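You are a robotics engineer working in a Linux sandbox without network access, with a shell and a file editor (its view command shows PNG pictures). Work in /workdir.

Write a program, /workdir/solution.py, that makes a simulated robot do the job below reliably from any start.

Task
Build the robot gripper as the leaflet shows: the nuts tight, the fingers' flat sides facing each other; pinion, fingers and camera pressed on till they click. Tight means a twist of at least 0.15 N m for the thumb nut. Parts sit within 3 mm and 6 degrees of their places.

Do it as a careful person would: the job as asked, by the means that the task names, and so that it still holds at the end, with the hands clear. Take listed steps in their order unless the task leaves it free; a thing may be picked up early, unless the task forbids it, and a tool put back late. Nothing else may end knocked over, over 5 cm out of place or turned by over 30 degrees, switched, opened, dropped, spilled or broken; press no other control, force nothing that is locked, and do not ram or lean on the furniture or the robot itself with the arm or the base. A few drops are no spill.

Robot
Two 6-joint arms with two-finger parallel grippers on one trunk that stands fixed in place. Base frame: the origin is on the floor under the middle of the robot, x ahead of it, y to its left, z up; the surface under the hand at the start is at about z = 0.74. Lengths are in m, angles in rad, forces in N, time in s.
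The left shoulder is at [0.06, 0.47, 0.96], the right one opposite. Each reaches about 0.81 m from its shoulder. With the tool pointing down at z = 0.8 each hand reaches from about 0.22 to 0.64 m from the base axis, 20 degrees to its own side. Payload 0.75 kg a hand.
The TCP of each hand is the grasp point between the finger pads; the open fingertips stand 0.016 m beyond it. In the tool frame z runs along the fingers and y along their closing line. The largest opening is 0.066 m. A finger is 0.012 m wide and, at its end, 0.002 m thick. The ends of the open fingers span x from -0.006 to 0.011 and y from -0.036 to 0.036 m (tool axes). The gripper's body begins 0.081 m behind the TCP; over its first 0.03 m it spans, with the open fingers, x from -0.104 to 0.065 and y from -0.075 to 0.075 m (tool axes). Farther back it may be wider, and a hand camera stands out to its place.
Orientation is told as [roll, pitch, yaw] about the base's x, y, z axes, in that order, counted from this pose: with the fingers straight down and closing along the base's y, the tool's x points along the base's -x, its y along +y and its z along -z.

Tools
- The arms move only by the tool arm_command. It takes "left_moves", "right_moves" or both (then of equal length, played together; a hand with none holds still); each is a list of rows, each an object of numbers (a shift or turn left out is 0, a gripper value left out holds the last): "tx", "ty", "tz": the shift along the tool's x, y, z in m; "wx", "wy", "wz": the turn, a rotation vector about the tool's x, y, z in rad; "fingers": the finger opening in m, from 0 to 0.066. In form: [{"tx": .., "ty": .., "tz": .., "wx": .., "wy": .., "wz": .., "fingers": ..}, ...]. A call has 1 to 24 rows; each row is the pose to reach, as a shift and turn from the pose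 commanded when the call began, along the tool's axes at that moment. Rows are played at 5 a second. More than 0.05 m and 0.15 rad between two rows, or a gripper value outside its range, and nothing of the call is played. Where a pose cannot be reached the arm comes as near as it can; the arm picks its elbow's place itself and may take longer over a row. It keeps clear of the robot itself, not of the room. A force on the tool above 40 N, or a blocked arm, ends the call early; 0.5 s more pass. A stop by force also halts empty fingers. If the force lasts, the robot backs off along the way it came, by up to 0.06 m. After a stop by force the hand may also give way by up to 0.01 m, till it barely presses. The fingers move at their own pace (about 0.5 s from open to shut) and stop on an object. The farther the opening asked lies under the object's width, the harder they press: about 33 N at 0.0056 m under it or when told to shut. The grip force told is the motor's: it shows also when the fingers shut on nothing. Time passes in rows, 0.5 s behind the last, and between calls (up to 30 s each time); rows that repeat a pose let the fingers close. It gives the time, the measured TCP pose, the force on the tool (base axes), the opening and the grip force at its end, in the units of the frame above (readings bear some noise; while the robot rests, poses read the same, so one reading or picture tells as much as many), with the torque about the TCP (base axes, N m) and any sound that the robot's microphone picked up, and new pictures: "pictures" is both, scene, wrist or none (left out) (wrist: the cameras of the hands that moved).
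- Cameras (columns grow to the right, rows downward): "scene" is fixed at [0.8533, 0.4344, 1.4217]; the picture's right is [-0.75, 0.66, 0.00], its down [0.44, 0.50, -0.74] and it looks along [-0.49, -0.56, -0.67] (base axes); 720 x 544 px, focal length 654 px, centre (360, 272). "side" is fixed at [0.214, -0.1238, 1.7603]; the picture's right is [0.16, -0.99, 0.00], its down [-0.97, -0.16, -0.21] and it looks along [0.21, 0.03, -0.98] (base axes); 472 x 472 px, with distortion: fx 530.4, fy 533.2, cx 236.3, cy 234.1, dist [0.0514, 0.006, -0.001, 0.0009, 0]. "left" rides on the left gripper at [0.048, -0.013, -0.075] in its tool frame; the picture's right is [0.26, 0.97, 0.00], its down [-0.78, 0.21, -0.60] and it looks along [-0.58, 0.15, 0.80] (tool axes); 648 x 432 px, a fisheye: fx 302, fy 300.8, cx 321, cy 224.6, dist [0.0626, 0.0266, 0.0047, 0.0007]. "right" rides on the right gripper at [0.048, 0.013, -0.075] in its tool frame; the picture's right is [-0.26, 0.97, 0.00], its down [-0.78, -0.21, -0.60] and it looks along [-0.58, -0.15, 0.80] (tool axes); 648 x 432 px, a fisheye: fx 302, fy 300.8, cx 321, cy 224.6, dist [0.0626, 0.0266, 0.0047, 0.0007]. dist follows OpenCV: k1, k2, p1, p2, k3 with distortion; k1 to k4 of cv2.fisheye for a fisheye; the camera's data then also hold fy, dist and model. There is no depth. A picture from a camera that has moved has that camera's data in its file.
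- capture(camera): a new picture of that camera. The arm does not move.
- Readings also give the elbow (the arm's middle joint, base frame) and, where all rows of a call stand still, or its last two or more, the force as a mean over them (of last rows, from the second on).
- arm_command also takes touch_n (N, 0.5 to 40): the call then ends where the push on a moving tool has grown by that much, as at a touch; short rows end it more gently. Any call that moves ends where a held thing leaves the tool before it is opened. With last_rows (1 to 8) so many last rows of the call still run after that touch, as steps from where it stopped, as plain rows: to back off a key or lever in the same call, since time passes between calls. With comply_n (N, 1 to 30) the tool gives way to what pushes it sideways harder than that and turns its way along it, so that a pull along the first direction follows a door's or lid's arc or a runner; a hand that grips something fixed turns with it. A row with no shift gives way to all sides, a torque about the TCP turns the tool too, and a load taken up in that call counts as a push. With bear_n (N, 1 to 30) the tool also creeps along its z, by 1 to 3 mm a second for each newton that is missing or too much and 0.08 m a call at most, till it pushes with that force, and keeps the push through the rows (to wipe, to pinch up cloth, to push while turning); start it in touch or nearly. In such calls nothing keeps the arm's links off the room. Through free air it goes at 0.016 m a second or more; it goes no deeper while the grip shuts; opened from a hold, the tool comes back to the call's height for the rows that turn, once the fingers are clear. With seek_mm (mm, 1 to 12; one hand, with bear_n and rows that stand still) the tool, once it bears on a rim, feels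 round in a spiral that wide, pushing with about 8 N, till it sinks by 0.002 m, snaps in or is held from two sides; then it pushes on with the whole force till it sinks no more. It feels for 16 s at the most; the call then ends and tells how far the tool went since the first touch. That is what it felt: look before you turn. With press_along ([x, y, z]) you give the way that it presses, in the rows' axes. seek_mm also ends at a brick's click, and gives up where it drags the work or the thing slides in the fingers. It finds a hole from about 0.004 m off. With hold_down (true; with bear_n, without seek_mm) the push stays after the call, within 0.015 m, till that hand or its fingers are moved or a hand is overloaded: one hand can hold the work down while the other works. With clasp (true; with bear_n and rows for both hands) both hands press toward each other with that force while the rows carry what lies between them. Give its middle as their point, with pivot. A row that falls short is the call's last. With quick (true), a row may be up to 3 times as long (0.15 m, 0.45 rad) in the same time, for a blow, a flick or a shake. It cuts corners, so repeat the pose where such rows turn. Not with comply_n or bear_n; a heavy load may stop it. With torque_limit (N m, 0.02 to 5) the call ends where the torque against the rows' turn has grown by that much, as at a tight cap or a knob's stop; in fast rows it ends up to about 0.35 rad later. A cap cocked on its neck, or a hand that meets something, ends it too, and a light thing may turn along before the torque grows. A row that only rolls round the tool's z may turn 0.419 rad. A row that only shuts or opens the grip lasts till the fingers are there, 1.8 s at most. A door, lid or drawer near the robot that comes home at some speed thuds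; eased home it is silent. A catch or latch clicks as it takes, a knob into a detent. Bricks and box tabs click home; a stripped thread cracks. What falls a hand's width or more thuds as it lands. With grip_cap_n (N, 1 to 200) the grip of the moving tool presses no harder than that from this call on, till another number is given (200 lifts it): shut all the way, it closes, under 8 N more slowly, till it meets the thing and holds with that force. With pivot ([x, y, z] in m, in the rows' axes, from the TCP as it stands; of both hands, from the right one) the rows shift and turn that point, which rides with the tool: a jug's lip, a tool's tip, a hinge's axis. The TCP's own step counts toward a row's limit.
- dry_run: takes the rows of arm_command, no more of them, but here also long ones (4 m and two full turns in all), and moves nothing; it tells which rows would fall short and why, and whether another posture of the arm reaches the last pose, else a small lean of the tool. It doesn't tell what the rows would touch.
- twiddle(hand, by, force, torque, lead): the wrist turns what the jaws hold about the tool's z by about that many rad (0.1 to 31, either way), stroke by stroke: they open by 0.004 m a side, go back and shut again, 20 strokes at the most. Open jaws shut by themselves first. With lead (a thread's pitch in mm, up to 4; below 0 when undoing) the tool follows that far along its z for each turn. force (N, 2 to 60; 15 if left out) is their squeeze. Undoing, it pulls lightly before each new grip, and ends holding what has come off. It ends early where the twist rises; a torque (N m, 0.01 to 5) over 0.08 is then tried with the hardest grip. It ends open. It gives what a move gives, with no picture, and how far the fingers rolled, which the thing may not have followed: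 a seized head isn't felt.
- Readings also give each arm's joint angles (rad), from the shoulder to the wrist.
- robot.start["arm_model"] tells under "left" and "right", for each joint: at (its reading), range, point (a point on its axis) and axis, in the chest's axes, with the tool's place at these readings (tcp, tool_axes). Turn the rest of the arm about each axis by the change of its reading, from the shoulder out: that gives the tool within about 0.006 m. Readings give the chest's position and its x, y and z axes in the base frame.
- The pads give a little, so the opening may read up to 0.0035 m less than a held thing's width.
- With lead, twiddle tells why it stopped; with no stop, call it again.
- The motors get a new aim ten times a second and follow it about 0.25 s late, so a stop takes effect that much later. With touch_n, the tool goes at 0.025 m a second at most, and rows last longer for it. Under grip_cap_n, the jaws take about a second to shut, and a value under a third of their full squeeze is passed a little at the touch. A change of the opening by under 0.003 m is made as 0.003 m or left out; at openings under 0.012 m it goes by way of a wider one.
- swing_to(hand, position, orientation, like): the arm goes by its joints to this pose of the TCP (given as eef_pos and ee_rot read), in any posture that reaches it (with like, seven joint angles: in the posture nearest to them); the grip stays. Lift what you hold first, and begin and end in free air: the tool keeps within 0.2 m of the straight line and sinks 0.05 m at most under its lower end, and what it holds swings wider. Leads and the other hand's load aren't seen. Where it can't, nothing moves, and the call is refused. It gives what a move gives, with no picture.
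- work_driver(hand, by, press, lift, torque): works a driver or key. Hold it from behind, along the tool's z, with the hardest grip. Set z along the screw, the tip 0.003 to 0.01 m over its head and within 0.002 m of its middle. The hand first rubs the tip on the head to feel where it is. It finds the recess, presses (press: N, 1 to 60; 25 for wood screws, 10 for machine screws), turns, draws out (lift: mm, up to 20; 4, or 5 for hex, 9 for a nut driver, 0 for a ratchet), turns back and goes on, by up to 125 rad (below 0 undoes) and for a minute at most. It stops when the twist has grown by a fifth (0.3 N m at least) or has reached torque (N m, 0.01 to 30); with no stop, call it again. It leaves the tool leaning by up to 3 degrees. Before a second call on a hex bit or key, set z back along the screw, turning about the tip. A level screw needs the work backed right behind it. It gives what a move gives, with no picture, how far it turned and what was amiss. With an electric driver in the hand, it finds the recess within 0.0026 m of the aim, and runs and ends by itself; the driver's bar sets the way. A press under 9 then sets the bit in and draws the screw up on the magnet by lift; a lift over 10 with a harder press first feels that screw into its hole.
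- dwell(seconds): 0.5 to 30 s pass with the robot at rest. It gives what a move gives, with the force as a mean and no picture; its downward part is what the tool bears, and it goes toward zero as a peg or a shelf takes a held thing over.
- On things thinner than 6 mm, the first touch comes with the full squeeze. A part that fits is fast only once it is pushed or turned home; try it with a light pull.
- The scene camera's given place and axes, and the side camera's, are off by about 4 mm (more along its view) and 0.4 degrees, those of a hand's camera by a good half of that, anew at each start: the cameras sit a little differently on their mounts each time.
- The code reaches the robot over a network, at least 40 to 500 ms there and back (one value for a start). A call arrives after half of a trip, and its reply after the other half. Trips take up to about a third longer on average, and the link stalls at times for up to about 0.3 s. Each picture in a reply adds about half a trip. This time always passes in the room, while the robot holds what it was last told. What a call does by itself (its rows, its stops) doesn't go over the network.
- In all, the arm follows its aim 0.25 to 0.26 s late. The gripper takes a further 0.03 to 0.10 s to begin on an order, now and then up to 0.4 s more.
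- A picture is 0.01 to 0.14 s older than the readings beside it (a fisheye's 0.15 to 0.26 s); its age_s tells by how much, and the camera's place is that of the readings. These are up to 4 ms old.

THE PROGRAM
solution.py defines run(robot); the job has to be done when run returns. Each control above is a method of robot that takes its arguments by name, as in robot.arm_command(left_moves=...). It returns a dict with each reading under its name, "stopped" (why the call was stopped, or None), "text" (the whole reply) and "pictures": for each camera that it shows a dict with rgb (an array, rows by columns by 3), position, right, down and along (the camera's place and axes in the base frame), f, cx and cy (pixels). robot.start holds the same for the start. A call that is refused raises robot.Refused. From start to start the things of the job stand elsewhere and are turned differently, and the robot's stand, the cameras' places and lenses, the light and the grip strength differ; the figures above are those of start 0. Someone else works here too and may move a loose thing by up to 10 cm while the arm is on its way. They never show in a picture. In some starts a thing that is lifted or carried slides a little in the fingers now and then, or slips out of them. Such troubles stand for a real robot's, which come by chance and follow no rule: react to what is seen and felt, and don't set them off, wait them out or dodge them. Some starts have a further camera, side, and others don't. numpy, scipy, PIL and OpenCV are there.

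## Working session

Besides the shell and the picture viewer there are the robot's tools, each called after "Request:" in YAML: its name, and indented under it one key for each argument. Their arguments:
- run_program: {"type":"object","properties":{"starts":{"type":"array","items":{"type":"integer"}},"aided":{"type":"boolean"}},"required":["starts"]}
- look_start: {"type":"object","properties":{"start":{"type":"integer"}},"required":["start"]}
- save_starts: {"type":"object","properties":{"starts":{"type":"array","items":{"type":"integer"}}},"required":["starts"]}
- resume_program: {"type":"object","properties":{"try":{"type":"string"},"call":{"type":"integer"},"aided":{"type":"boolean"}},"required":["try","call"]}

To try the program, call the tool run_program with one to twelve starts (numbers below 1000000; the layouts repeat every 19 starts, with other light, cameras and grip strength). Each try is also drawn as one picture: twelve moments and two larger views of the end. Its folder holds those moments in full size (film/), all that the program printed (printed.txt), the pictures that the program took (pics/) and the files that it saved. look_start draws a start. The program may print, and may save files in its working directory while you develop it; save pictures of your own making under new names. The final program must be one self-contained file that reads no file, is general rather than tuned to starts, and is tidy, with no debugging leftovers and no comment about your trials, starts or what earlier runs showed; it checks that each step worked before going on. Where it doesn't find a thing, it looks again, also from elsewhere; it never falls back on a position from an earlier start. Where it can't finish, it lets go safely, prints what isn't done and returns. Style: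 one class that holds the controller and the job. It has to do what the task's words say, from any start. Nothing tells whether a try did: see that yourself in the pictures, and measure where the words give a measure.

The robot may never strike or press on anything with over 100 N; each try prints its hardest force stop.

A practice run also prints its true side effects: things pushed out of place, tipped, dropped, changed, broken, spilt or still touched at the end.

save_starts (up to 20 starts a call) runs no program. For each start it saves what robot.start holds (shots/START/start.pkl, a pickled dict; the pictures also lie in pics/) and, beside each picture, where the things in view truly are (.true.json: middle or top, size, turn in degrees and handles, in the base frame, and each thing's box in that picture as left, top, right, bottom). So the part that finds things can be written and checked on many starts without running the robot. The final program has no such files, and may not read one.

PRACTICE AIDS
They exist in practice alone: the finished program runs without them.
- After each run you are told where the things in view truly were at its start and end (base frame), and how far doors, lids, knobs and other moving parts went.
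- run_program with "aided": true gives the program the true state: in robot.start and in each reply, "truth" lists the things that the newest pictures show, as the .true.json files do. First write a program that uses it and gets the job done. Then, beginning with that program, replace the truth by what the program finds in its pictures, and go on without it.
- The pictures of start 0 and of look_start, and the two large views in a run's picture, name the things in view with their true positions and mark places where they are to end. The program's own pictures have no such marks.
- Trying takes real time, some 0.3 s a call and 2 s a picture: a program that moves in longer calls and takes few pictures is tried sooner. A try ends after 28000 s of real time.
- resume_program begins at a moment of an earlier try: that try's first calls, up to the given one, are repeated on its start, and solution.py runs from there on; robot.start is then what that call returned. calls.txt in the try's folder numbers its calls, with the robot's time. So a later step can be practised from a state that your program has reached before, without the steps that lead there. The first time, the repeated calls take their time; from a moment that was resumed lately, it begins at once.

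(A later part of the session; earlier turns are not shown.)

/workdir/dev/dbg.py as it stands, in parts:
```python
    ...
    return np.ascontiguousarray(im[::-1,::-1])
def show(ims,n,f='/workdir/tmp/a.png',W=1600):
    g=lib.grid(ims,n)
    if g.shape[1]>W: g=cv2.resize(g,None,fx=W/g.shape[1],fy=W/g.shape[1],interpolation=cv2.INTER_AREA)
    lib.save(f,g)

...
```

Request:
run_program:
  starts: [95,96,98,99,100,101,102,104,105,106,107,129]

```text
start 95: the program ran to its end; ended at 1754 s after 704 calls; force stops 0; side effects: none; picture: runs/044_start95/film.png
truly, at the start (base frame, m): servo middle [0.559, -0.009, 0.776], turned 127.0 degrees; rack track middle [0.348, 0.115, 0.758], turned -90.0 degrees; rack middle [0.328, -0.158, 0.763], turned 104.0 degrees; keeper strip middle [0.506, 0.115, 0.764], turned -90.0 degrees; fingertip pad middle [0.375, -0.343, 0.761], turned -147.0 degrees; rack middle [0.359, -0.423, 0.763], turned -11.0 degrees; keeper strip middle [0.552, 0.115, 0.764], turned -90.0 degrees; fingertip pad middle [0.294, -0.239, 0.761], turned -22.0 degrees; pinion middle [0.386, 0.238, 0.758], turned 90.0 degrees; finger middle [0.433, -0.255, 0.782], turned -90.0 degrees; finger middle [0.433, -0.31, 0.782], turned -90.0 degrees; thumb nut middle [0.538, -0.343, 0.758], turned -116.0 degrees; thumb nut middle [0.54, -0.073, 0.758], turned -53.0 degrees; thumb nut middle [0.478, -0.407, 0.758], turned 142.0 degrees; thumb nut middle [0.526, -0.242, 0.758], turned -81.0 degrees; wrist camera middle [0.476, 0.259, 0.771], turned 28.0 degrees
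truly, at the end (base frame, m): servo middle [0.464, -0.11, 0.782], turned -90.0 degrees; rack track middle [0.463, -0.099, 0.8], turned -90.0 degrees; rack middle [0.468, -0.11, 0.811], turned 90.0 degrees; keeper strip middle [0.486, -0.099, 0.809], turned 90.0 degrees; fingertip pad middle [0.464, -0.072, 0.874], turned 90.0 degrees; rack middle [0.459, -0.089, 0.811], turned -90.0 degrees; keeper strip middle [0.441, -0.099, 0.809], turned -90.0 degrees; fingertip pad middle [0.463, -0.126, 0.874], turned -90.0 degrees; pinion middle [0.464, -0.099, 0.809], turned 92.0 degrees; finger middle [0.463, -0.131, 0.848], turned 90.0 degrees; finger middle [0.464, -0.068, 0.848], turned -90.0 degrees; thumb nut middle [0.441, -0.037, 0.819], turned -46.0 degrees; thumb nut middle [0.486, -0.037, 0.819], turned 175.0 degrees; thumb nut middle [0.441, -0.161, 0.819], turned 126.0 degrees; thumb nut middle [0.486, -0.161, 0.819], turned -3.0 degrees; wrist camera middle [0.415, -0.099, 0.78], turned -90.0 degrees

start 96: the program ran to its end; ended at 1827 s after 686 calls; force stops 0; side effects: none; picture: runs/044_start96/film.png
truly, at the start (base frame, m): servo middle [0.569, 0.023, 0.776], turned -12.0 degrees; rack track middle [0.39, 0.254, 0.758], turned 120.0 degrees; rack middle [0.366, -0.229, 0.763], turned -174.0 degrees; keeper strip middle [0.506, 0.215, 0.764], turned -90.0 degrees; fingertip pad middle [0.484, -0.101, 0.761], turned -32.0 degrees; rack middle [0.313, -0.333, 0.763], turned 71.0 degrees; keeper strip middle [0.552, 0.215, 0.764], turned -90.0 degrees; fingertip pad middle [0.385, -0.29, 0.761], turned 174.0 degrees; pinion middle [0.362, 0.382, 0.748], turned -176.0 degrees; finger middle [0.433, -0.155, 0.782],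 turned -90.0 degrees; finger middle [0.433, -0.21, 0.782], turned -90.0 degrees; thumb nut middle [0.468, -0.373, 0.748], turned 99.0 degrees; thumb nut middle [0.576, -0.174, 0.758], turned -94.0 degrees; thumb nut middle [0.557, -0.075, 0.758], turned -79.0 degrees; thumb nut middle [0.507, -0.344, 0.758], turned 103.0 degrees; wrist camera middle [0.416, 0.124, 0.771], turned -71.0 degrees
truly, at the end (base frame, m): servo middle [0.464, -0.012, 0.782], turned -90.0 degrees; rack track middle [0.465, -0.001, 0.8], turned -90.0 degrees; rack middle [0.469, -0.011, 0.811], turned 90.0 degrees; keeper strip middle [0.487, -0.001, 0.809], turned 90.0 degrees; fingertip pad middle [0.464, -0.028, 0.874], turned -90.0 degrees; rack middle [0.46, 0.012, 0.811], turned -90.0 degrees; keeper strip middle [0.442, -0.001, 0.809], turned 90.0 degrees; fingertip pad middle [0.465, 0.028, 0.874], turned 89.0 degrees; pinion middle [0.464, -0.001, 0.809], turned 51.0 degrees; finger middle [0.464, -0.032, 0.848], turned 90.0 degrees; finger middle [0.465, 0.033, 0.848], turned -90.0 degrees; thumb nut middle [0.441, -0.062, 0.819], turned 143.0 degrees; thumb nut middle [0.486, -0.062, 0.819], turned -55.0 degrees; thumb nut middle [0.487, 0.062, 0.819], turned -80.0 degrees; thumb nut middle [0.442, 0.062, 0.819], turned -91.0 degrees; wrist camera middle [0.415, 0.0, 0.781], turned -90.0 degrees

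start 98: the program ran to its end; ended at 1748 s after 673 calls; force stops 0; side effects: none; picture: runs/044_start98/film.png
truly, at the start (base frame, m): servo middle [0.423, 0.075, 0.776], turned 177.0 degrees; rack track middle [0.33, 0.123, 0.758], turned -90.0 degrees; rack middle [0.326, -0.254, 0.763], turned 150.0 degrees; keeper strip middle [0.506, 0.165, 0.764], turned -90.0 degrees; fingertip pad middle [0.376, -0.324, 0.761], turned 41.0 degrees; rack middle [0.367, -0.158, 0.763], turned -1.0 degrees; keeper strip middle [0.552, 0.165, 0.764], turned -90.0 degrees; fingertip pad middle [0.558, -0.357, 0.761], turned -171.0 degrees; pinion middle [0.5, 0.284, 0.758], turned 6.0 degrees; finger middle [0.433, -0.205, 0.782], turned -90.0 degrees; finger middle [0.433, -0.26, 0.782], turned -90.0 degrees; thumb nut middle [0.314, -0.399, 0.758], turned -112.0 degrees; thumb nut middle [0.501, -0.162, 0.758], turned -11.0 degrees; thumb nut middle [0.369, -0.101, 0.758], turned -106.0 degrees; thumb nut middle [0.588, -0.21, 0.751], turned 119.0 degrees; wrist camera middle [0.461, 0.197, 0.771], turned -116.0 degrees
truly, at the end (base frame, m): servo middle [0.463, -0.061, 0.782], turned -90.0 degrees; rack track middle [0.464, -0.05, 0.8], turned -90.0 degrees; rack middle [0.469, -0.062, 0.811], turned 91.0 degrees; keeper strip middle [0.487, -0.05, 0.809], turned -90.0 degrees; fingertip pad middle [0.465, -0.079, 0.874], turned -90.0 degrees; rack middle [0.459, -0.04, 0.811], turned -90.0 degrees; keeper strip middle [0.441, -0.05, 0.809], turned -90.0 degrees; fingertip pad middle [0.464, -0.024, 0.874], turned 90.0 degrees; pinion middle [0.463, -0.05, 0.809], turned 68.0 degrees; finger middle [0.464, -0.083, 0.848], turned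 90.0 degrees; finger middle [0.464, -0.019, 0.848], turned -90.0 degrees; thumb nut middle [0.441, -0.112, 0.819], turned -117.0 degrees; thumb nut middle [0.486, -0.112, 0.819], turned 1.0 degrees; thumb nut middle [0.486, 0.012, 0.819], turned -73.0 degrees; thumb nut middle [0.441, 0.012, 0.819], turned 107.0 degrees; wrist camera middle [0.414, -0.051, 0.781], turned 90.0 degrees

start 99: the program ran to its end; ended at 1793 s after 640 calls; force stops 0; side effects: none; picture: runs/044_start99/film.png
truly, at the start (base frame, m): servo middle [0.566, 0.21, 0.776], turned -162.0 degrees; rack track middle [0.39, 0.471, 0.757], turned 75.0 degrees; rack middle [0.373, -0.065, 0.763], turned 100.0 degrees; keeper strip middle [0.506, 0.315, 0.764], turned -90.0 degrees; fingertip pad middle [0.533, 0.075, 0.761], turned 82.0 degrees; rack middle [0.324, 0.08, 0.763], turned -128.0 degrees; keeper strip middle [0.552, 0.315, 0.764], turned -90.0 degrees; fingertip pad middle [0.324, -0.16, 0.761], turned -101.0 degrees; pinion middle [0.52, 0.422, 0.758], turned -47.0 degrees; finger middle [0.433, -0.055, 0.782], turned -90.0 degrees; finger middle [0.433, -0.11, 0.782], turned -90.0 degrees; thumb nut middle [0.416, 0.0, 0.758], turned 85.0 degrees; thumb nut middle [0.476, -0.197, 0.758], turned 18.0 degrees; thumb nut middle [0.47, -0.094, 0.758], turned -18.0 degrees; thumb nut middle [0.289, -0.09, 0.758], turned 172.0 degrees; wrist camera middle [0.413, 0.311, 0.771], turned 138.0 degrees
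truly, at the end (base frame, m): servo middle [0.465, 0.087, 0.782], turned -90.0 degrees; rack track middle [0.465, 0.098, 0.8], turned -90.0 degrees; rack middle [0.461, 0.11, 0.811], turned -90.0 degrees; keeper strip middle [0.487, 0.098, 0.809], turned 90.0 degrees; fingertip pad middle [0.464, 0.072, 0.874], turned 90.0 degrees; rack middle [0.469, 0.089, 0.811], turned 90.0 degrees; keeper strip middle [0.442, 0.098, 0.809], turned -90.0 degrees; fingertip pad middle [0.466, 0.126, 0.874], turned 90.0 degrees; pinion middle [0.465, 0.098, 0.809], turned -50.0 degrees; finger middle [0.465, 0.068, 0.848], turned 90.0 degrees; finger middle [0.465, 0.131, 0.848], turned -90.0 degrees; thumb nut middle [0.487, 0.161, 0.819], turned 156.0 degrees; thumb nut middle [0.442, 0.037, 0.819], turned 100.0 degrees; thumb nut middle [0.487, 0.037, 0.819], turned -91.0 degrees; thumb nut middle [0.442, 0.161, 0.819], turned 156.0 degrees; wrist camera middle [0.416, 0.099, 0.781], turned 90.0 degrees

start 100: the program ran to its end; ended at 1982 s after 784 calls; force stops 0; side effects: none; picture: runs/044_start100/film.png
truly, at the start (base frame, m): servo middle [0.444, 0.032, 0.776], turned -175.0 degrees; rack track middle [0.348, 0.213, 0.758], turned -101.0 degrees; rack middle [0.562, -0.385, 0.763], turned -75.0 degrees; keeper strip middle [0.506, 0.115, 0.764], turned -90.0 degrees; fingertip pad middle [0.344, -0.221, 0.761], turned -52.0 degrees; rack middle [0.465, -0.352, 0.763], turned 14.0 degrees; keeper strip middle [0.552, 0.115, 0.764], turned -90.0 degrees; fingertip pad middle [0.387, -0.36, 0.761], turned -72.0 degrees; pinion middle [0.457, 0.133, 0.758], turned -112.0 degrees; finger middle [0.433, -0.255, 0.782], turned -90.0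 degrees; finger middle [0.433, -0.31, 0.782], turned -90.0 degrees; thumb nut middle [0.525, -0.213, 0.758], turned 46.0 degrees; thumb nut middle [0.554, -0.109, 0.758], turned -105.0 degrees; thumb nut middle [0.373, -0.448, 0.758], turned -84.0 degrees; thumb nut middle [0.321, -0.453, 0.758], turned -81.0 degrees; wrist camera middle [0.583, -0.039, 0.761], turned -86.0 degrees
truly, at the end (base frame, m): servo middle [0.464, -0.109, 0.782], turned -90.0 degrees; rack track middle [0.465, -0.099, 0.8], turned 91.0 degrees; rack middle [0.46, -0.086, 0.811], turned -89.0 degrees; keeper strip middle [0.487, -0.099, 0.809], turned -90.0 degrees; fingertip pad middle [0.473, -0.113, 0.814], turned -180.0 degrees; rack middle [0.469, -0.114, 0.811], turned 90.0 degrees; keeper strip middle [0.441, -0.098, 0.809], turned -90.0 degrees; fingertip pad middle [0.465, -0.13, 0.874], turned -90.0 degrees; pinion middle [0.464, -0.098, 0.809], turned -100.0 degrees; finger middle [0.465, -0.135, 0.848], turned 90.0 degrees; finger middle [0.464, -0.064, 0.848], turned -89.0 degrees; thumb nut middle [0.486, -0.037, 0.819], turned -161.0 degrees; thumb nut middle [0.487, -0.161, 0.819], turned -71.0 degrees; thumb nut middle [0.441, -0.037, 0.819], turned 92.0 degrees; thumb nut middle [0.442, -0.161, 0.819], turned -99.0 degrees; wrist camera middle [0.52, -0.288, 0.771], turned -14.0 degrees
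Not done: pad, camera (there is no view of the pad).

start 101: the program ran to its end; ended at 1893 s after 675 calls; force stops 0; side effects: none; picture: runs/044_start101/film.png
truly, at the start (base frame, m): servo middle [0.579, 0.176, 0.776], turned -25.0 degrees; rack track middle [0.413, 0.098, 0.758], turned -12.0 degrees; rack middle [0.415, -0.296, 0.763], turned 131.0 degrees; keeper strip middle [0.556, 0.065, 0.764], turned -90.0 degrees; fingertip pad middle [0.615, -0.402, 0.761], turned -179.0 degrees; rack middle [0.559, -0.379, 0.763], turned 84.0 degrees; keeper strip middle [0.602, 0.065, 0.764], turned -90.0 degrees; fingertip pad middle [0.496, -0.502, 0.761], turned 178.0 degrees; pinion middle [0.396, -0.065, 0.758], turned 19.0 degrees; finger middle [0.483, -0.305, 0.782], turned -90.0 degrees; finger middle [0.483, -0.36, 0.782], turned -90.0 degrees; thumb nut middle [0.611, -0.265, 0.758], turned 76.0 degrees; thumb nut middle [0.377, -0.357, 0.758], turned 143.0 degrees; thumb nut middle [0.432, -0.37, 0.758], turned 18.0 degrees; thumb nut middle [0.48, -0.259, 0.758], turned 56.0 degrees; wrist camera middle [0.433, -0.022, 0.771], turned 124.0 degrees
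truly, at the end (base frame, m): servo middle [0.513, -0.161, 0.782], turned -90.0 degrees; rack track middle [0.513, -0.15, 0.8], turned -90.0 degrees; rack middle [0.518, -0.161, 0.811], turned 90.0 degrees; keeper strip middle [0.536, -0.15, 0.809], turned -90.0 degrees; fingertip pad middle [0.513, -0.177, 0.874], turned -90.0 degrees; rack middle [0.508, -0.139, 0.811], turned -90.0 degrees; keeper strip middle [0.491, -0.15, 0.809], turned -90.0 degrees; fingertip pad middle [0.512, -0.122, 0.874], turned 90.0 degrees; pinion middle [0.513, -0.15, 0.809], turned 18.0 degrees; finger middle [0.513, -0.182, 0.848], turned 90.0 degrees; finger middle [0.513, -0.118, 0.848], turned -90.0 degrees; thumb nut middle [0.536, -0.212, 0.819], turned 48.0 degrees; thumb nut middle [0.491, -0.212, 0.819], turned 125.0 degrees; thumb nut middle [0.491, -0.088, 0.819], turned 121.0 degrees; thumb nut middle [0.536, -0.088, 0.819], turned 16.0 degrees; wrist camera middle [0.464, -0.15, 0.781], turned 90.0 degrees

start 102: the program ran to its end; ended at 1795 s after 610 calls; force stops 0; side effects: none; picture: runs/044_start102/film.png
truly, at the start (base frame, m): servo middle [0.31, -0.126, 0.776], turned -43.0 degrees; rack track middle [0.298, 0.065, 0.758], turned -90.0 degrees; rack middle [0.418, -0.506, 0.757], turned 125.0 degrees; keeper strip middle [0.456, 0.065, 0.764], turned -90.0 degrees; fingertip pad middle [0.258, -0.329, 0.761], turned 156.0 degrees; rack middle [0.559, -0.446, 0.754], turned -46.0 degrees; keeper strip middle [0.502, 0.065, 0.764], turned -90.0 degrees; fingertip pad middle [0.295, -0.396, 0.761], turned -94.0 degrees; pinion middle [0.471, -0.058, 0.758], turned -67.0 degrees; finger middle [0.383, -0.305, 0.782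], turned -90.0 degrees; finger middle [0.383, -0.36, 0.782], turned -90.0 degrees; thumb nut middle [0.344, -0.399, 0.758], turned -9.0 degrees; thumb nut middle [0.508, -0.191, 0.758], turned -15.0 degrees; thumb nut middle [0.475, -0.116, 0.758], turned 40.0 degrees; thumb nut middle [0.303, -0.197, 0.758], turned -84.0 degrees; wrist camera middle [0.306, 0.191, 0.771], turned 28.0 degrees
truly, at the end (base frame, m): servo middle [0.414, -0.16, 0.782], turned -90.0 degrees; rack track middle [0.414, -0.148, 0.8], turned -90.0 degrees; rack middle [0.41, -0.137, 0.811], turned -90.0 degrees; keeper strip middle [0.437, -0.148, 0.809], turned -90.0 degrees; fingertip pad middle [0.414, -0.176, 0.874], turned 90.0 degrees; rack middle [0.419, -0.16, 0.811], turned 90.0 degrees; keeper strip middle [0.392, -0.148, 0.809], turned -90.0 degrees; fingertip pad middle [0.415, -0.12, 0.874], turned -90.0 degrees; pinion middle [0.414, -0.149, 0.809], turned -52.0 degrees; finger middle [0.414, -0.181, 0.848], turned 90.0 degrees; finger middle [0.415, -0.116, 0.848], turned -90.0 degrees; thumb nut middle [0.392, -0.211, 0.819], turned -32.0 degrees; thumb nut middle [0.437, -0.087, 0.819], turned -38.0 degrees; thumb nut middle [0.437, -0.211, 0.819], turned 14.0 degrees; thumb nut middle [0.392, -0.087, 0.819], turned -100.0 degrees; wrist camera middle [0.365, -0.149, 0.781], turned 90.0 degrees

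start 104: the program ran to its end; ended at 1867 s after 668 calls; force stops 0; side effects: none; picture: runs/044_start104/film.png
truly, at the start (base frame, m): servo middle [0.481, 0.228, 0.776], turned -98.0 degrees; rack track middle [0.298, 0.115, 0.758], turned -90.0 degrees; rack middle [0.54, -0.4, 0.763], turned -8.0 degrees; keeper strip middle [0.456, 0.115, 0.764], turned -90.0 degrees; fingertip pad middle [0.501, -0.085, 0.761], turned 163.0 degrees; rack middle [0.454, -0.297, 0.763], turned 11.0 degrees; keeper strip middle [0.502, 0.115, 0.764], turned -90.0 degrees; fingertip pad middle [0.271, -0.341, 0.761], turned -10.0 degrees; pinion middle [0.323, 0.255, 0.758], turned -167.0 degrees; finger middle [0.383, -0.255, 0.782], turned -90.0 degrees; finger middle [0.383, -0.31, 0.782], turned -90.0 degrees; thumb nut middle [0.281, -0.108, 0.758], turned -57.0 degrees; thumb nut middle [0.522, -0.331, 0.758], turned 19.0 degrees; thumb nut middle [0.343, -0.211, 0.758], turned -151.0 degrees; thumb nut middle [0.306, -0.299, 0.758], turned -55.0 degrees; wrist camera middle [0.375, 0.134, 0.771], turned 13.0 degrees
truly, at the end (base frame, m): rack track middle [0.413, -0.1, 0.8], turned -90.0 degrees; rack middle [0.409, -0.089, 0.811], turned -90.0 degrees; keeper strip middle [0.436, -0.1, 0.809], turned -90.0 degrees; fingertip pad middle [0.414, -0.126, 0.874], turned 90.0 degrees; rack middle [0.418, -0.11, 0.811], turned 90.0 degrees; keeper strip middle [0.391, -0.099, 0.809], turned -90.0 degrees; fingertip pad middle [0.414, -0.072, 0.874], turned -90.0 degrees; pinion middle [0.413, -0.099, 0.809], turned -93.0 degrees; finger middle [0.414, -0.131, 0.848], turned 90.0 degrees; finger middle [0.413, -0.068, 0.848], turned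 -90.0 degrees; thumb nut middle [0.436, -0.037, 0.819], turned 77.0 degrees; thumb nut middle [0.391, -0.161, 0.819], turned -1.0 degrees; thumb nut middle [0.436, -0.161, 0.819], turned -174.0 degrees; thumb nut middle [0.391, -0.037, 0.819], turned -75.0 degrees; wrist camera middle [0.364, -0.099, 0.781], turned 90.0 degrees; wrist frame middle [0.398, -0.099, 0.784], turned -90.0 degrees

start 105: the program ran to its end; ended at 1975 s after 789 calls; force stops 0; side effects: none; picture: runs/044_start105/film.png
truly, at the start (base frame, m): servo middle [0.378, 0.052, 0.776], turned 35.0 degrees; rack track middle [0.426, 0.402, 0.758], turned -102.0 degrees; rack middle [0.384, -0.179, 0.763], turned -19.0 degrees; keeper strip middle [0.556, 0.265, 0.764], turned -90.0 degrees; fingertip pad middle [0.405, -0.03, 0.761], turned -58.0 degrees; rack middle [0.397, -0.297, 0.763], turned -123.0 degrees; keeper strip middle [0.602, 0.265, 0.764], turned -90.0 degrees; fingertip pad middle [0.397, -0.062, 0.761], turned 84.0 degrees; pinion middle [0.376, 0.157, 0.758], turned -113.0 degrees; finger middle [0.483, -0.105, 0.782], turned -90.0 degrees; finger middle [0.483, -0.16, 0.782], turned -90.0 degrees; thumb nut middle [0.618, 0.012, 0.758], turned 161.0 degrees; thumb nut middle [0.426, -0.113, 0.758], turned -83.0 degrees; thumb nut middle [0.618, -0.166, 0.758], turned -13.0 degrees; thumb nut middle [0.622, -0.269, 0.758], turned 139.0 degrees; wrist camera middle [0.622, 0.142, 0.771], turned -139.0 degrees
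truly, at the end (base frame, m): servo middle [0.513, 0.04, 0.782], turned -90.0 degrees; rack track middle [0.514, 0.051, 0.8], turned -90.0 degrees; rack middle [0.518, 0.04, 0.811], turned 90.0 degrees; keeper strip middle [0.536, 0.051, 0.809], turned -90.0 degrees; fingertip pad middle [0.513, 0.023, 0.874], turned -90.0 degrees; rack middle [0.509, 0.063, 0.811], turned -90.0 degrees; keeper strip middle [0.491, 0.051, 0.809], turned -90.0 degrees; fingertip pad middle [0.514, 0.079, 0.874], turned 90.0 degrees; pinion middle [0.513, 0.051, 0.809], turned -23.0 degrees; finger middle [0.514, 0.019, 0.848], turned 90.0 degrees; finger middle [0.514, 0.084, 0.848], turned -90.0 degrees; thumb nut middle [0.536, 0.113, 0.819], turned 131.0 degrees; thumb nut middle [0.536, -0.011, 0.819], turned -12.0 degrees; thumb nut middle [0.491, 0.113, 0.819], turned 78.0 degrees; thumb nut middle [0.491, -0.011, 0.819], turned -165.0 degrees; wrist camera middle [0.464, 0.052, 0.781], turned -90.0 degrees

start 106: the program ran to its end; ended at 1788 s after 696 calls; force stops 0; side effects: none; picture: runs/044_start106/film.png
truly, at the start (base frame, m): servo middle [0.373, 0.054, 0.776], turned 89.0 degrees; rack track middle [0.331, 0.192, 0.758], turned -100.0 degrees; rack middle [0.321, -0.012, 0.763], turned 166.0 degrees; keeper strip middle [0.506, 0.315, 0.764], turned -90.0 degrees; fingertip pad middle [0.324, 0.069, 0.761], turned 119.0 degrees; rack middle [0.347, -0.235, 0.763], turned -156.0 degrees; keeper strip middle [0.552, 0.315, 0.764], turned -90.0 degrees; fingertip pad middle [0.372, -0.077, 0.761], turned 166.0 degrees; pinion middle [0.558, 0.479, 0.748], turned -78.0 degrees; finger middle [0.433, -0.055, 0.782], turned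 -90.0 degrees; finger middle [0.433, -0.11, 0.782], turned -90.0 degrees; thumb nut middle [0.489, -0.004, 0.758], turned -155.0 degrees; thumb nut middle [0.523, -0.275, 0.75], turned 3.0 degrees; thumb nut middle [0.307, -0.151, 0.758], turned -160.0 degrees; thumb nut middle [0.474, -0.147, 0.758], turned -164.0 degrees; wrist camera middle [0.458, 0.293, 0.771], turned -42.0 degrees
truly, at the end (base frame, m): servo middle [0.465, 0.088, 0.782], turned -90.0 degrees; rack track middle [0.464, 0.099, 0.8], turned 90.0 degrees; rack middle [0.469, 0.088, 0.811], turned 90.0 degrees; keeper strip middle [0.487, 0.099, 0.809], turned 90.0 degrees; fingertip pad middle [0.464, 0.072, 0.874], turned -90.0 degrees; rack middle [0.46, 0.109, 0.811], turned -90.0 degrees; keeper strip middle [0.442, 0.099, 0.809], turned -91.0 degrees; fingertip pad middle [0.465, 0.126, 0.874], turned 90.0 degrees; pinion middle [0.465, 0.099, 0.809], turned 42.0 degrees; finger middle [0.465, 0.067, 0.848], turned 90.0 degrees; finger middle [0.465, 0.13, 0.848], turned -90.0 degrees; thumb nut middle [0.487, 0.161, 0.819], turned -175.0 degrees; thumb nut middle [0.442, 0.161, 0.819], turned -95.0 degrees; thumb nut middle [0.487, 0.037, 0.819], turned -97.0 degrees; thumb nut middle [0.442, 0.037, 0.819], turned -176.0 degrees; wrist camera middle [0.415, 0.099, 0.781], turned -90.0 degrees

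start 107: the program ran to its end; ended at 1918 s after 732 calls; force stops 0; side effects: none; picture: runs/044_start107/film.png
truly, at the start (base frame, m): servo middle [0.32, 0.038, 0.776], turned -15.0 degrees; rack track middle [0.376, 0.191, 0.758], turned -49.0 degrees; rack middle [0.531, 0.018, 0.763], turned 60.0 degrees; keeper strip middle [0.506, 0.215, 0.764], turned -90.0 degrees; fingertip pad middle [0.307, -0.347, 0.761], turned 13.0 degrees; rack middle [0.298, -0.093, 0.763], turned 89.0 degrees; keeper strip middle [0.552, 0.215, 0.764], turned -90.0 degrees; fingertip pad middle [0.472, -0.111, 0.761], turned -56.0 degrees; pinion middle [0.6, 0.104, 0.748], turned 124.0 degrees; finger middle [0.433, -0.155, 0.782], turned -90.0 degrees; finger middle [0.433, -0.21, 0.782], turned -90.0 degrees; thumb nut middle [0.46, -0.337, 0.758], turned 35.0 degrees; thumb nut middle [0.548, -0.229, 0.758], turned -22.0 degrees; thumb nut middle [0.383, -0.123, 0.758], turned -115.0 degrees; thumb nut middle [0.62, -0.337, 0.748], turned 36.0 degrees; wrist camera middle [0.531, 0.322, 0.771], turned 163.0 degrees
truly, at the end (base frame, m): servo middle [0.464, -0.01, 0.782], turned -90.0 degrees; rack track middle [0.464, 0.001, 0.8], turned 90.0 degrees; rack middle [0.468, -0.01, 0.811], turned 90.0 degrees; keeper strip middle [0.486, 0.001, 0.809], turned 90.0 degrees; fingertip pad middle [0.464, 0.028, 0.874], turned -90.0 degrees; rack middle [0.459, 0.011, 0.811], turned -90.0 degrees; keeper strip middle [0.442, 0.001, 0.809], turned -90.0 degrees; fingertip pad middle [0.463, -0.027, 0.874], turned -90.0 degrees; pinion middle [0.464, 0.001, 0.809], turned 122.0 degrees; finger middle [0.463, -0.031, 0.848], turned 92.0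 degrees; finger middle [0.464, 0.032, 0.848], turned -90.0 degrees; thumb nut middle [0.441, 0.063, 0.819], turned 178.0 degrees; thumb nut middle [0.486, -0.061, 0.819], turned 99.0 degrees; thumb nut middle [0.486, 0.063, 0.819], turned -95.0 degrees; thumb nut middle [0.441, -0.061, 0.819], turned 132.0 degrees; wrist camera middle [0.414, 0.001, 0.781], turned 90.0 degrees

start 129: the program ran to its end; ended at 1633 s after 632 calls; force stops 0; side effects: none; picture: runs/044_start129/film.png
truly, at the start (base frame, m): servo middle [0.313, 0.135, 0.776], turned 119.0 degrees; rack track middle [0.336, 0.289, 0.758], turned -69.0 degrees; rack middle [0.32, 0.007, 0.763], turned -126.0 degrees; keeper strip middle [0.506, 0.215, 0.764], turned -90.0 degrees; fingertip pad middle [0.291, -0.29, 0.761], turned -47.0 degrees; rack middle [0.348, -0.095, 0.763], turned -43.0 degrees; keeper strip middle [0.552, 0.215, 0.764], turned -90.0 degrees; fingertip pad middle [0.391, -0.221, 0.761], turned -2.0 degrees; pinion middle [0.476, 0.341, 0.758], turned 102.0 degrees; finger middle [0.433, -0.155, 0.782], turned -90.0 degrees; finger middle [0.433, -0.21, 0.782], turned -90.0 degrees; thumb nut middle [0.47, -0.17, 0.758], turned 102.0 degrees; thumb nut middle [0.565, -0.184, 0.758], turned -147.0 degrees; thumb nut middle [0.557, -0.079, 0.758], turned -128.0 degrees; thumb nut middle [0.426, -0.357, 0.758], turned 45.0 degrees; wrist camera middle [0.363, 0.14, 0.771], turned -56.0 degrees
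truly, at the end (base frame, m): rack track middle [0.464, 0.0, 0.8], turned 90.0 degrees; rack middle [0.459, 0.01, 0.811], turned -90.0 degrees; keeper strip middle [0.486, 0.001, 0.809], turned -90.0 degrees; fingertip pad middle [0.464, 0.026, 0.874], turned -90.0 degrees; rack middle [0.468, -0.01, 0.811], turned 90.0 degrees; keeper strip middle [0.442, 0.0, 0.809], turned -90.0 degrees; fingertip pad middle [0.464, -0.027, 0.874], turned -90.0 degrees; pinion middle [0.464, 0.001, 0.809], turned -170.0 degrees; finger middle [0.464, -0.031, 0.848], turned 90.0 degrees; finger middle [0.464, 0.031, 0.848], turned -90.0 degrees; thumb nut middle [0.486, -0.062, 0.819], turned 177.0 degrees; thumb nut middle [0.442, 0.062, 0.819], turned -148.0 degrees; thumb nut middle [0.487, 0.062, 0.819], turned 170.0 degrees; thumb nut middle [0.441, -0.062, 0.819], turned 136.0 degrees; wrist camera middle [0.414, 0.001, 0.781], turned 90.0 degrees
```

```bash
cd /workdir && ls runs/044_start100/pics | grep png | tail -70 | tr '\n' ' '; echo; tail -130 runs/044_start100/calls.txt | awk '{printf "%s:%s:%s ", $1,$2,substr($4,1,5)}'
```

```text
727_right.png 730_right.png 731_right.png 733_right.png 736_right.png 737_right.png 739_right.png 741_right.png 744_right.png 745_right.png 747_right.png 749_right.png 752_right.png 753_right.png 754_right.png 755_right.png 756_right.png 757_right.png 758_right.png 759_right.png 762_left.png 763_left.png 764_left.png 765_left.png 767_left.png 770_right.png 771_right.png 773_right.png 774_right.png 777_right.png 779_right.png 780_right.png 781_right.png 782_right.png 783_right.png 784_right.png 785_right.png 786_right.png 789_left.png 790_left.png 791_left.png 792_left.png 796_right.png 797_right.png 798_right.png 799_right.png 800_right.png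 801_right.png 802_right.png 803_right.png 804_right.png 805_right.png 807_right.png 810_left.png 811_left.png 812_left.png 813_left.png 814_left.png 815_left.png 816_left.png 818_left.png 819_left.png 822_right.png 823_right.png 824_right.png 825_right.png 826_right.png 827_right.png 829_right.png 830_right.png 
655:1667.8:arm_c 656:1669.4:arm_c 657:1672.7:arm_c 658:1674.7:arm_c 659:1675.5:arm_c 660:1676.6:arm_c 661:1677.5:arm_c 662:1679.1:arm_c 663:1682.5:arm_c 664:1684.4:arm_c 665:1685.2:arm_c 666:1686.3:arm_c 667:1687.3:arm_c 668:1688.8:arm_c 669:1692.2:arm_c 670:1694.2:arm_c 671:1695.0:arm_c 672:1696.1:arm_c 673:1697.1:arm_c 674:1698.6:arm_c 675:1702.0:arm_c 676:1704.0:arm_c 677:1704.7:arm_c 678:1706.1:arm_c 679:1706.8:arm_c 680:1708.0:arm_c 681:1708.7:arm_c 682:1710.3:arm_c 683:1713.7:arm_c 684:1715.7:arm_c 685:1716.4:arm_c 686:1717.8:arm_c 687:1718.5:arm_c 688:1719.7:arm_c 689:1720.6:arm_c 690:1722.2:arm_c 691:1724.6:arm_c 692:1727.9:arm_c 693:1729.9:arm_c 694:1731.9:arm_c 695:1734.5:arm_c 696:1736.5:arm_c 697:1738.5:arm_c 698:1741.7:arm_c 699:1742.4:swing 700:1744.6:arm_c 701:1746.6:arm_c 702:1749.4:arm_c 703:1751.2:arm_c 704:1754.8:arm_c 705:1758.6:arm_c 706:1759.4:swing 707:1762.7:arm_c 708:1768.8:arm_c 709:1775.1:arm_c 710:1778.3:arm_c 711:1789.8:arm_c 712:1790.8:arm_c 713:1792.3:arm_c 714:1795.2:arm_c 715:1801.4:arm_c 716:1803.4:arm_c 717:1808.5:arm_c 718:1813.9:arm_c 719:1817.1:arm_c 720:1819.5:arm_c 721:1821.3:arm_c 722:1823.7:arm_c 723:1825.7:arm_c 724:1828.2:arm_c 725:1829.0:swing 726:1831.6:arm_c 727:1834.0:arm_c 728:1838.8:arm_c 729:1840.8:arm_c 730:1845.8:arm_c 731:1846.5:swing 732:1849.3:arm_c 733:1855.3:arm_c 734:1858.9:arm_c 735:1863.9:arm_c 736:1865.7:arm_c 737:1867.3:arm_c 738:1869.5:arm_c 739:1873.5:arm_c 740:1877.1:arm_c 741:1881.1:arm_c 742:1886.3:arm_c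 743:1888.1:arm_c 744:1891.9:arm_c 745:1892.7:swing 746:1895.2:arm_c 747:1897.4:arm_c 748:1900.0:arm_c 749:1905.3:arm_c 750:1909.5:arm_c 751:1913.1:arm_c 752:1916.7:arm_c 753:1922.1:arm_c 754:1923.2:arm_c 755:1925.2:arm_c 756:1930.2:arm_c 757:1931.0:swing 758:1932.7:arm_c 759:1935.1:arm_c 760:1936.7:arm_c 761:1939.5:arm_c 762:1942.1:arm_c 763:1943.9:arm_c 764:1947.9:arm_c 765:1952.0:arm_c 766:1953.8:arm_c 767:1955.5:arm_c 768:1956.5:arm_c 769:1958.1:arm_c 770:1959.1:arm_c 771:1960.6:arm_c 772:1961.6:arm_c 773:1963.1:arm_c 774:1964.1:arm_c 775:1965.9:arm_c 776:1966.9:arm_c 777:1968.6:arm_c 778:1969.6:arm_c 779:1971.5:arm_c 780:1972.6:arm_c 781:1974.5:arm_c 782:1975.5:arm_c 783:1977.7:arm_c 784:1981.8:arm_c 
```

View /workdir/runs/044_start100/film.png

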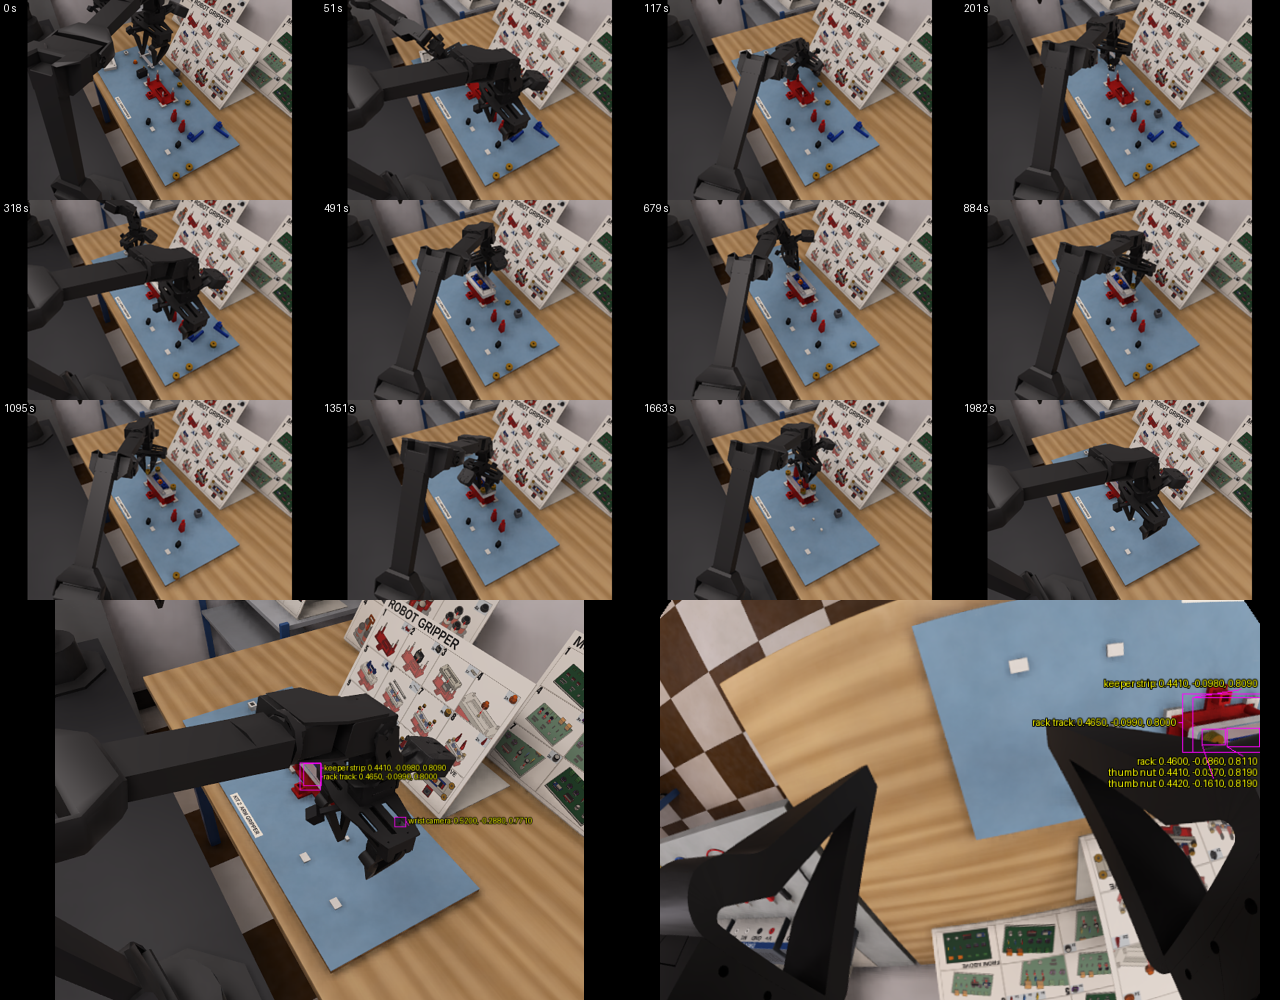

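```bash
cd /workdir && cat > dev/raw.py <<'EOF'
import sys,glob,cv2,numpy as np,os
run,a,b=sys.argv[1],int(sys.argv[2]),int(sys.argv[3]); crop=eval(sys.argv[4]) if len(sys.argv)>4 else (0,432,0,648); w=int(sys.argv[5]) if len(sys.argv)>5 else 320
F=[f for f in sorted(glob.glob('/workdir/runs/%s/pics/*.png'%run)) if a<=int(os.path.basename(f).split('_')[0])<=b]
T=[]
for f in F:
    im=cv2.imread(f)[crop[0]:crop[1],crop[2]:crop[3]]; im=cv2.resize(im,(w,w*im.shape[0]//im.shape[1]),interpolation=cv2.INTER_CUBIC)
    cv2.putText(im,os.path.basename(f)[:-4],(2,12),0,0.45,(0,0,255),1); T.append(im)
n=max(1,1600//w); T+=[T[0]*0]*(-len(T)%n)
cv2.imwrite('/workdir/tmp/a.png',np.vstack([np.hstack(T[i:i+n]) for i in range(0,len(T),n)]))
print(len(F))
EOF
ls runs/044_start100/pics | grep png | tail -105 | head -36 | tr '\n' ' '; python dev/raw.py 044_start100 680 749 "(110,390,170,450)" 200
```

```text
646_right.png 647_right.png 652_right.png 655_right.png 656_right.png 657_right.png 660_right.png 661_right.png 662_right.png 663_right.png 669_right.png 670_right.png 677_right.png 678_right.png 683_right.png 686_right.png 687_right.png 688_right.png 691_right.png 693_right.png 696_right.png 697_right.png 698_right.png 699_right.png 700_right.png 701_right.png 708_right.png 711_right.png 712_right.png 715_right.png 718_right.png 719_right.png 721_right.png 724_right.png 725_right.png 727_right.png 33
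```

View /workdir/tmp/a.png

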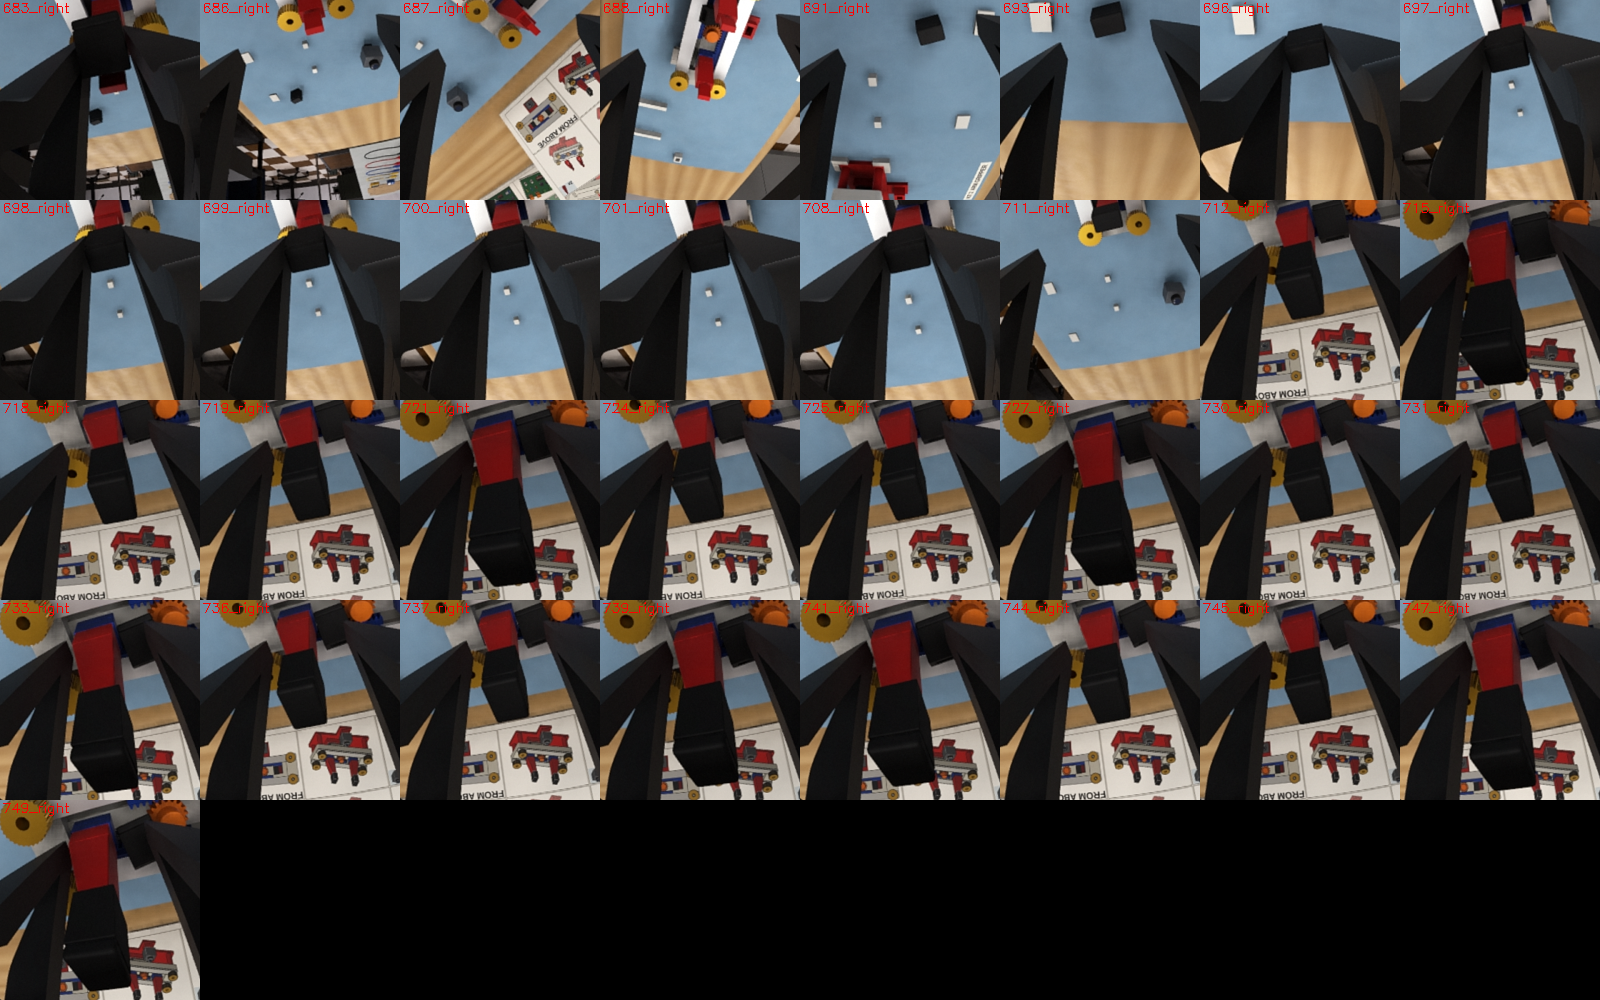

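```bash
cd /workdir && python dev/raw.py 044_start100 640 686 "(90,330,200,440)" 260; sed -n 590,650p runs/044_start100/calls.txt | awk '{printf "%s:%s ", $1,$2}'; cat runs/044_start100/pics/683_right.json | head -c 600
```

```text
19
590:1537.9 591:1539.2 592:1540.2 593:1541.2 594:1542.5 595:1543.9 596:1548.1 597:1551.3 598:1553.2 599:1554.1 600:1555.9 601:1559.7 602:1562.4 603:1565.5 604:1567.3 605:1568.9 606:1570.2 607:1571.6 608:1573.0 609:1573.9 610:1577.5 611:1579.7 612:1581.0 613:1582.4 614:1583.9 615:1585.3 616:1586.2 617:1590.2 618:1592.0 619:1593.6 620:1595.0 621:1596.3 622:1597.3 623:1599.1 624:1600.5 625:1601.9 626:1605.4 627:1611.2 628:1612.6 629:1614.2 630:1616.9 631:1623.1 632:1624.3 633:1626.1 634:1627.1 635:1628.8 636:1632.5 637:1635.1 638:1638.3 639:1641.4 640:1644.5 641:1646.3 642:1647.7 643:1649.1 644:1650.4 645:1651.8 646:1653.1 647:1654.1 648:1655.4 649:1656.7 650:1658.1 {"position": [0.4714, -0.0592, 0.9344], "right": [0.9454, -0.3037, 0.118], "down": [-0.2889, -0.6146, 0.7341], "along": [-0.1504, -0.7281, -0.6688], "f": 302.0, "cx": 321.0, "cy": 224.6, "fy": 300.8, "dist": [0.0626, 0.0266, 0.0047, 0.0007], "model": "fisheye", "age_s": 0.182}
```

View /workdir/tmp/a.png

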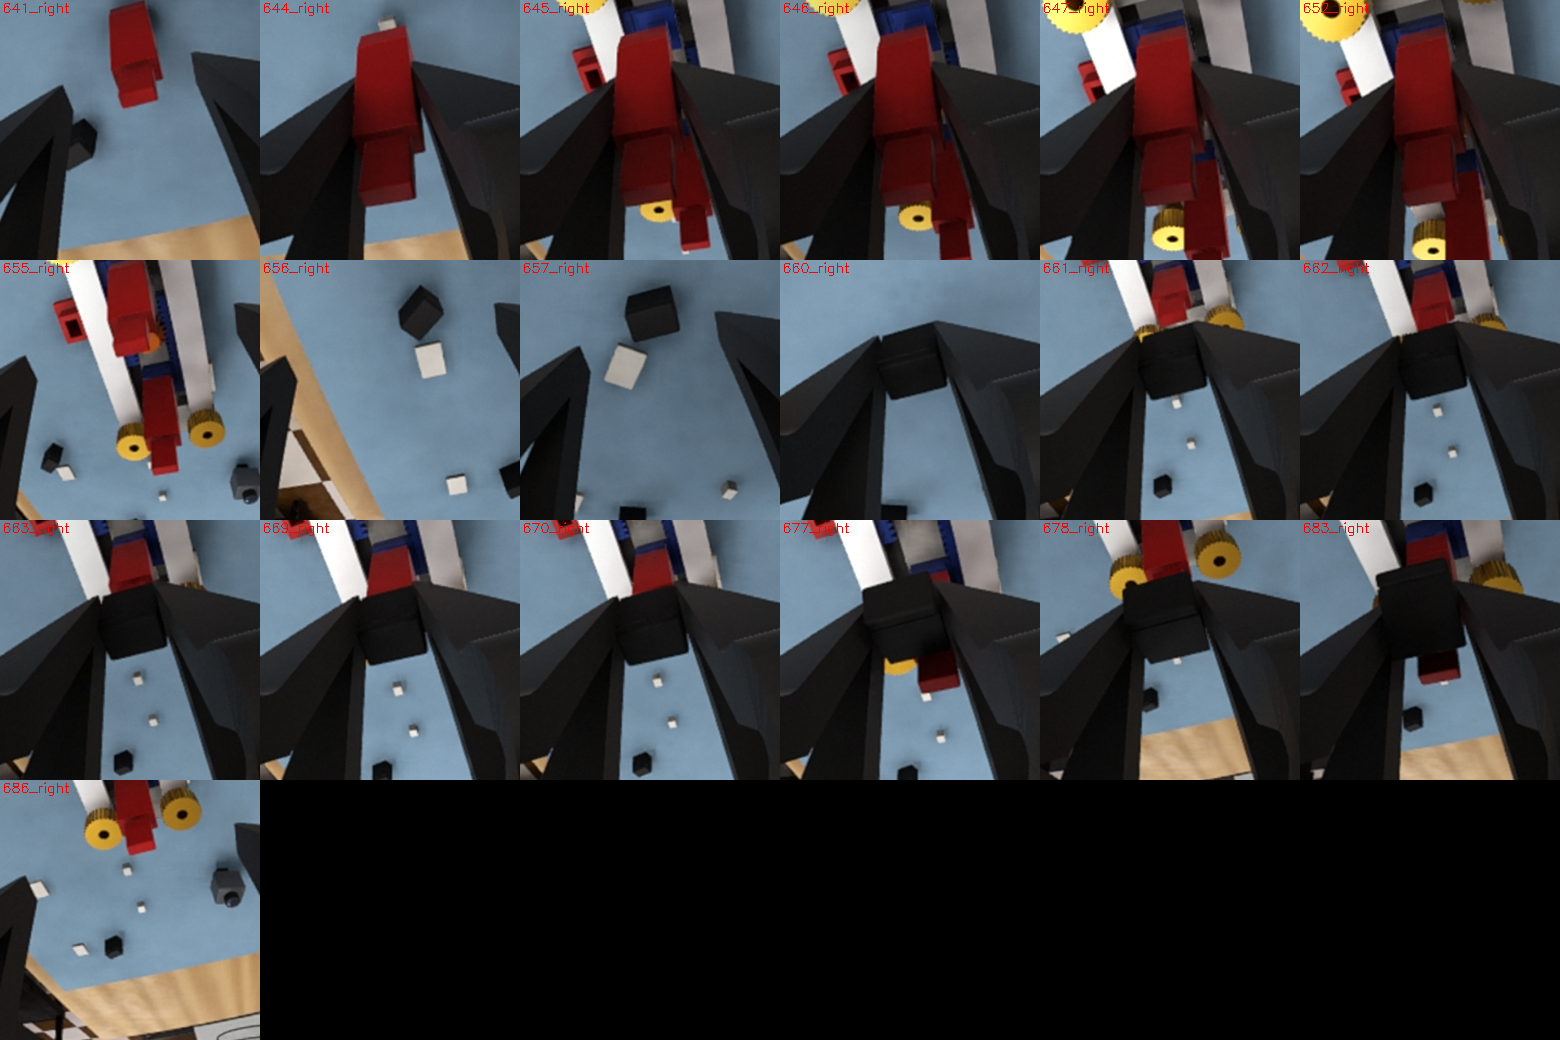

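Request:
save_starts:
  starts: [100]

```text
shots/100: start.pkl, pics/000_scene.true.json, pics/000_right.true.json, pics/000_left.true.json, pics/000_side.true.json
```

```bash
cd /workdir && cat dev/t_padhold.py | head -30 | cut -c1-250; ls runs/044_start100/pics | grep png | head -22 | tr '\n' ' '; ls runs/044_start100
```

```text
import sys; sys.path.insert(0,'/workdir/dev')
from off import *
import re
class T(Top):
    def note(s,*a): pass
def picture(run,n,name):
    f='/workdir/runs/%s/pics/%03d_%s.json'%(run,n,name)
    if not os.path.exists(f): return None
    d=json.load(open(f)); d['rgb']=cv2.imread(f[:-5]+'.png')[...,::-1].copy(); return d
def cases(runs):
    for run in runs:
        for k in (13,14):
            f='/workdir/runs/%s/ck_held%d.pkl'%(run,k)
            if os.path.exists(f): yield run,k,f
if __name__=='__main__':
  for run,k,f in cases(sys.argv[1:]):
    c=restore(Rec(start={},Refused=Exception),f,T); arm=[a for a in c.arms if a.load][0]; n=c.robot.n
    print(run,k,n,sorted(os.listdir('/workdir/runs/%s/pics'%run))[-4:])
000_left.png 000_right.png 000_scene.png 000_side.png 006_scene.png 008_right.png 009_right.png 011_right.png 012_right.png 014_right.png 015_right.png 017_right.png 021_left.png 022_left.png 024_left.png 025_left.png 027_left.png 028_left.png 030_left.png 031_left.png 033_left.png 034_left.png calls.txt
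film
film.png
pics
printed.txt
solution.py
```

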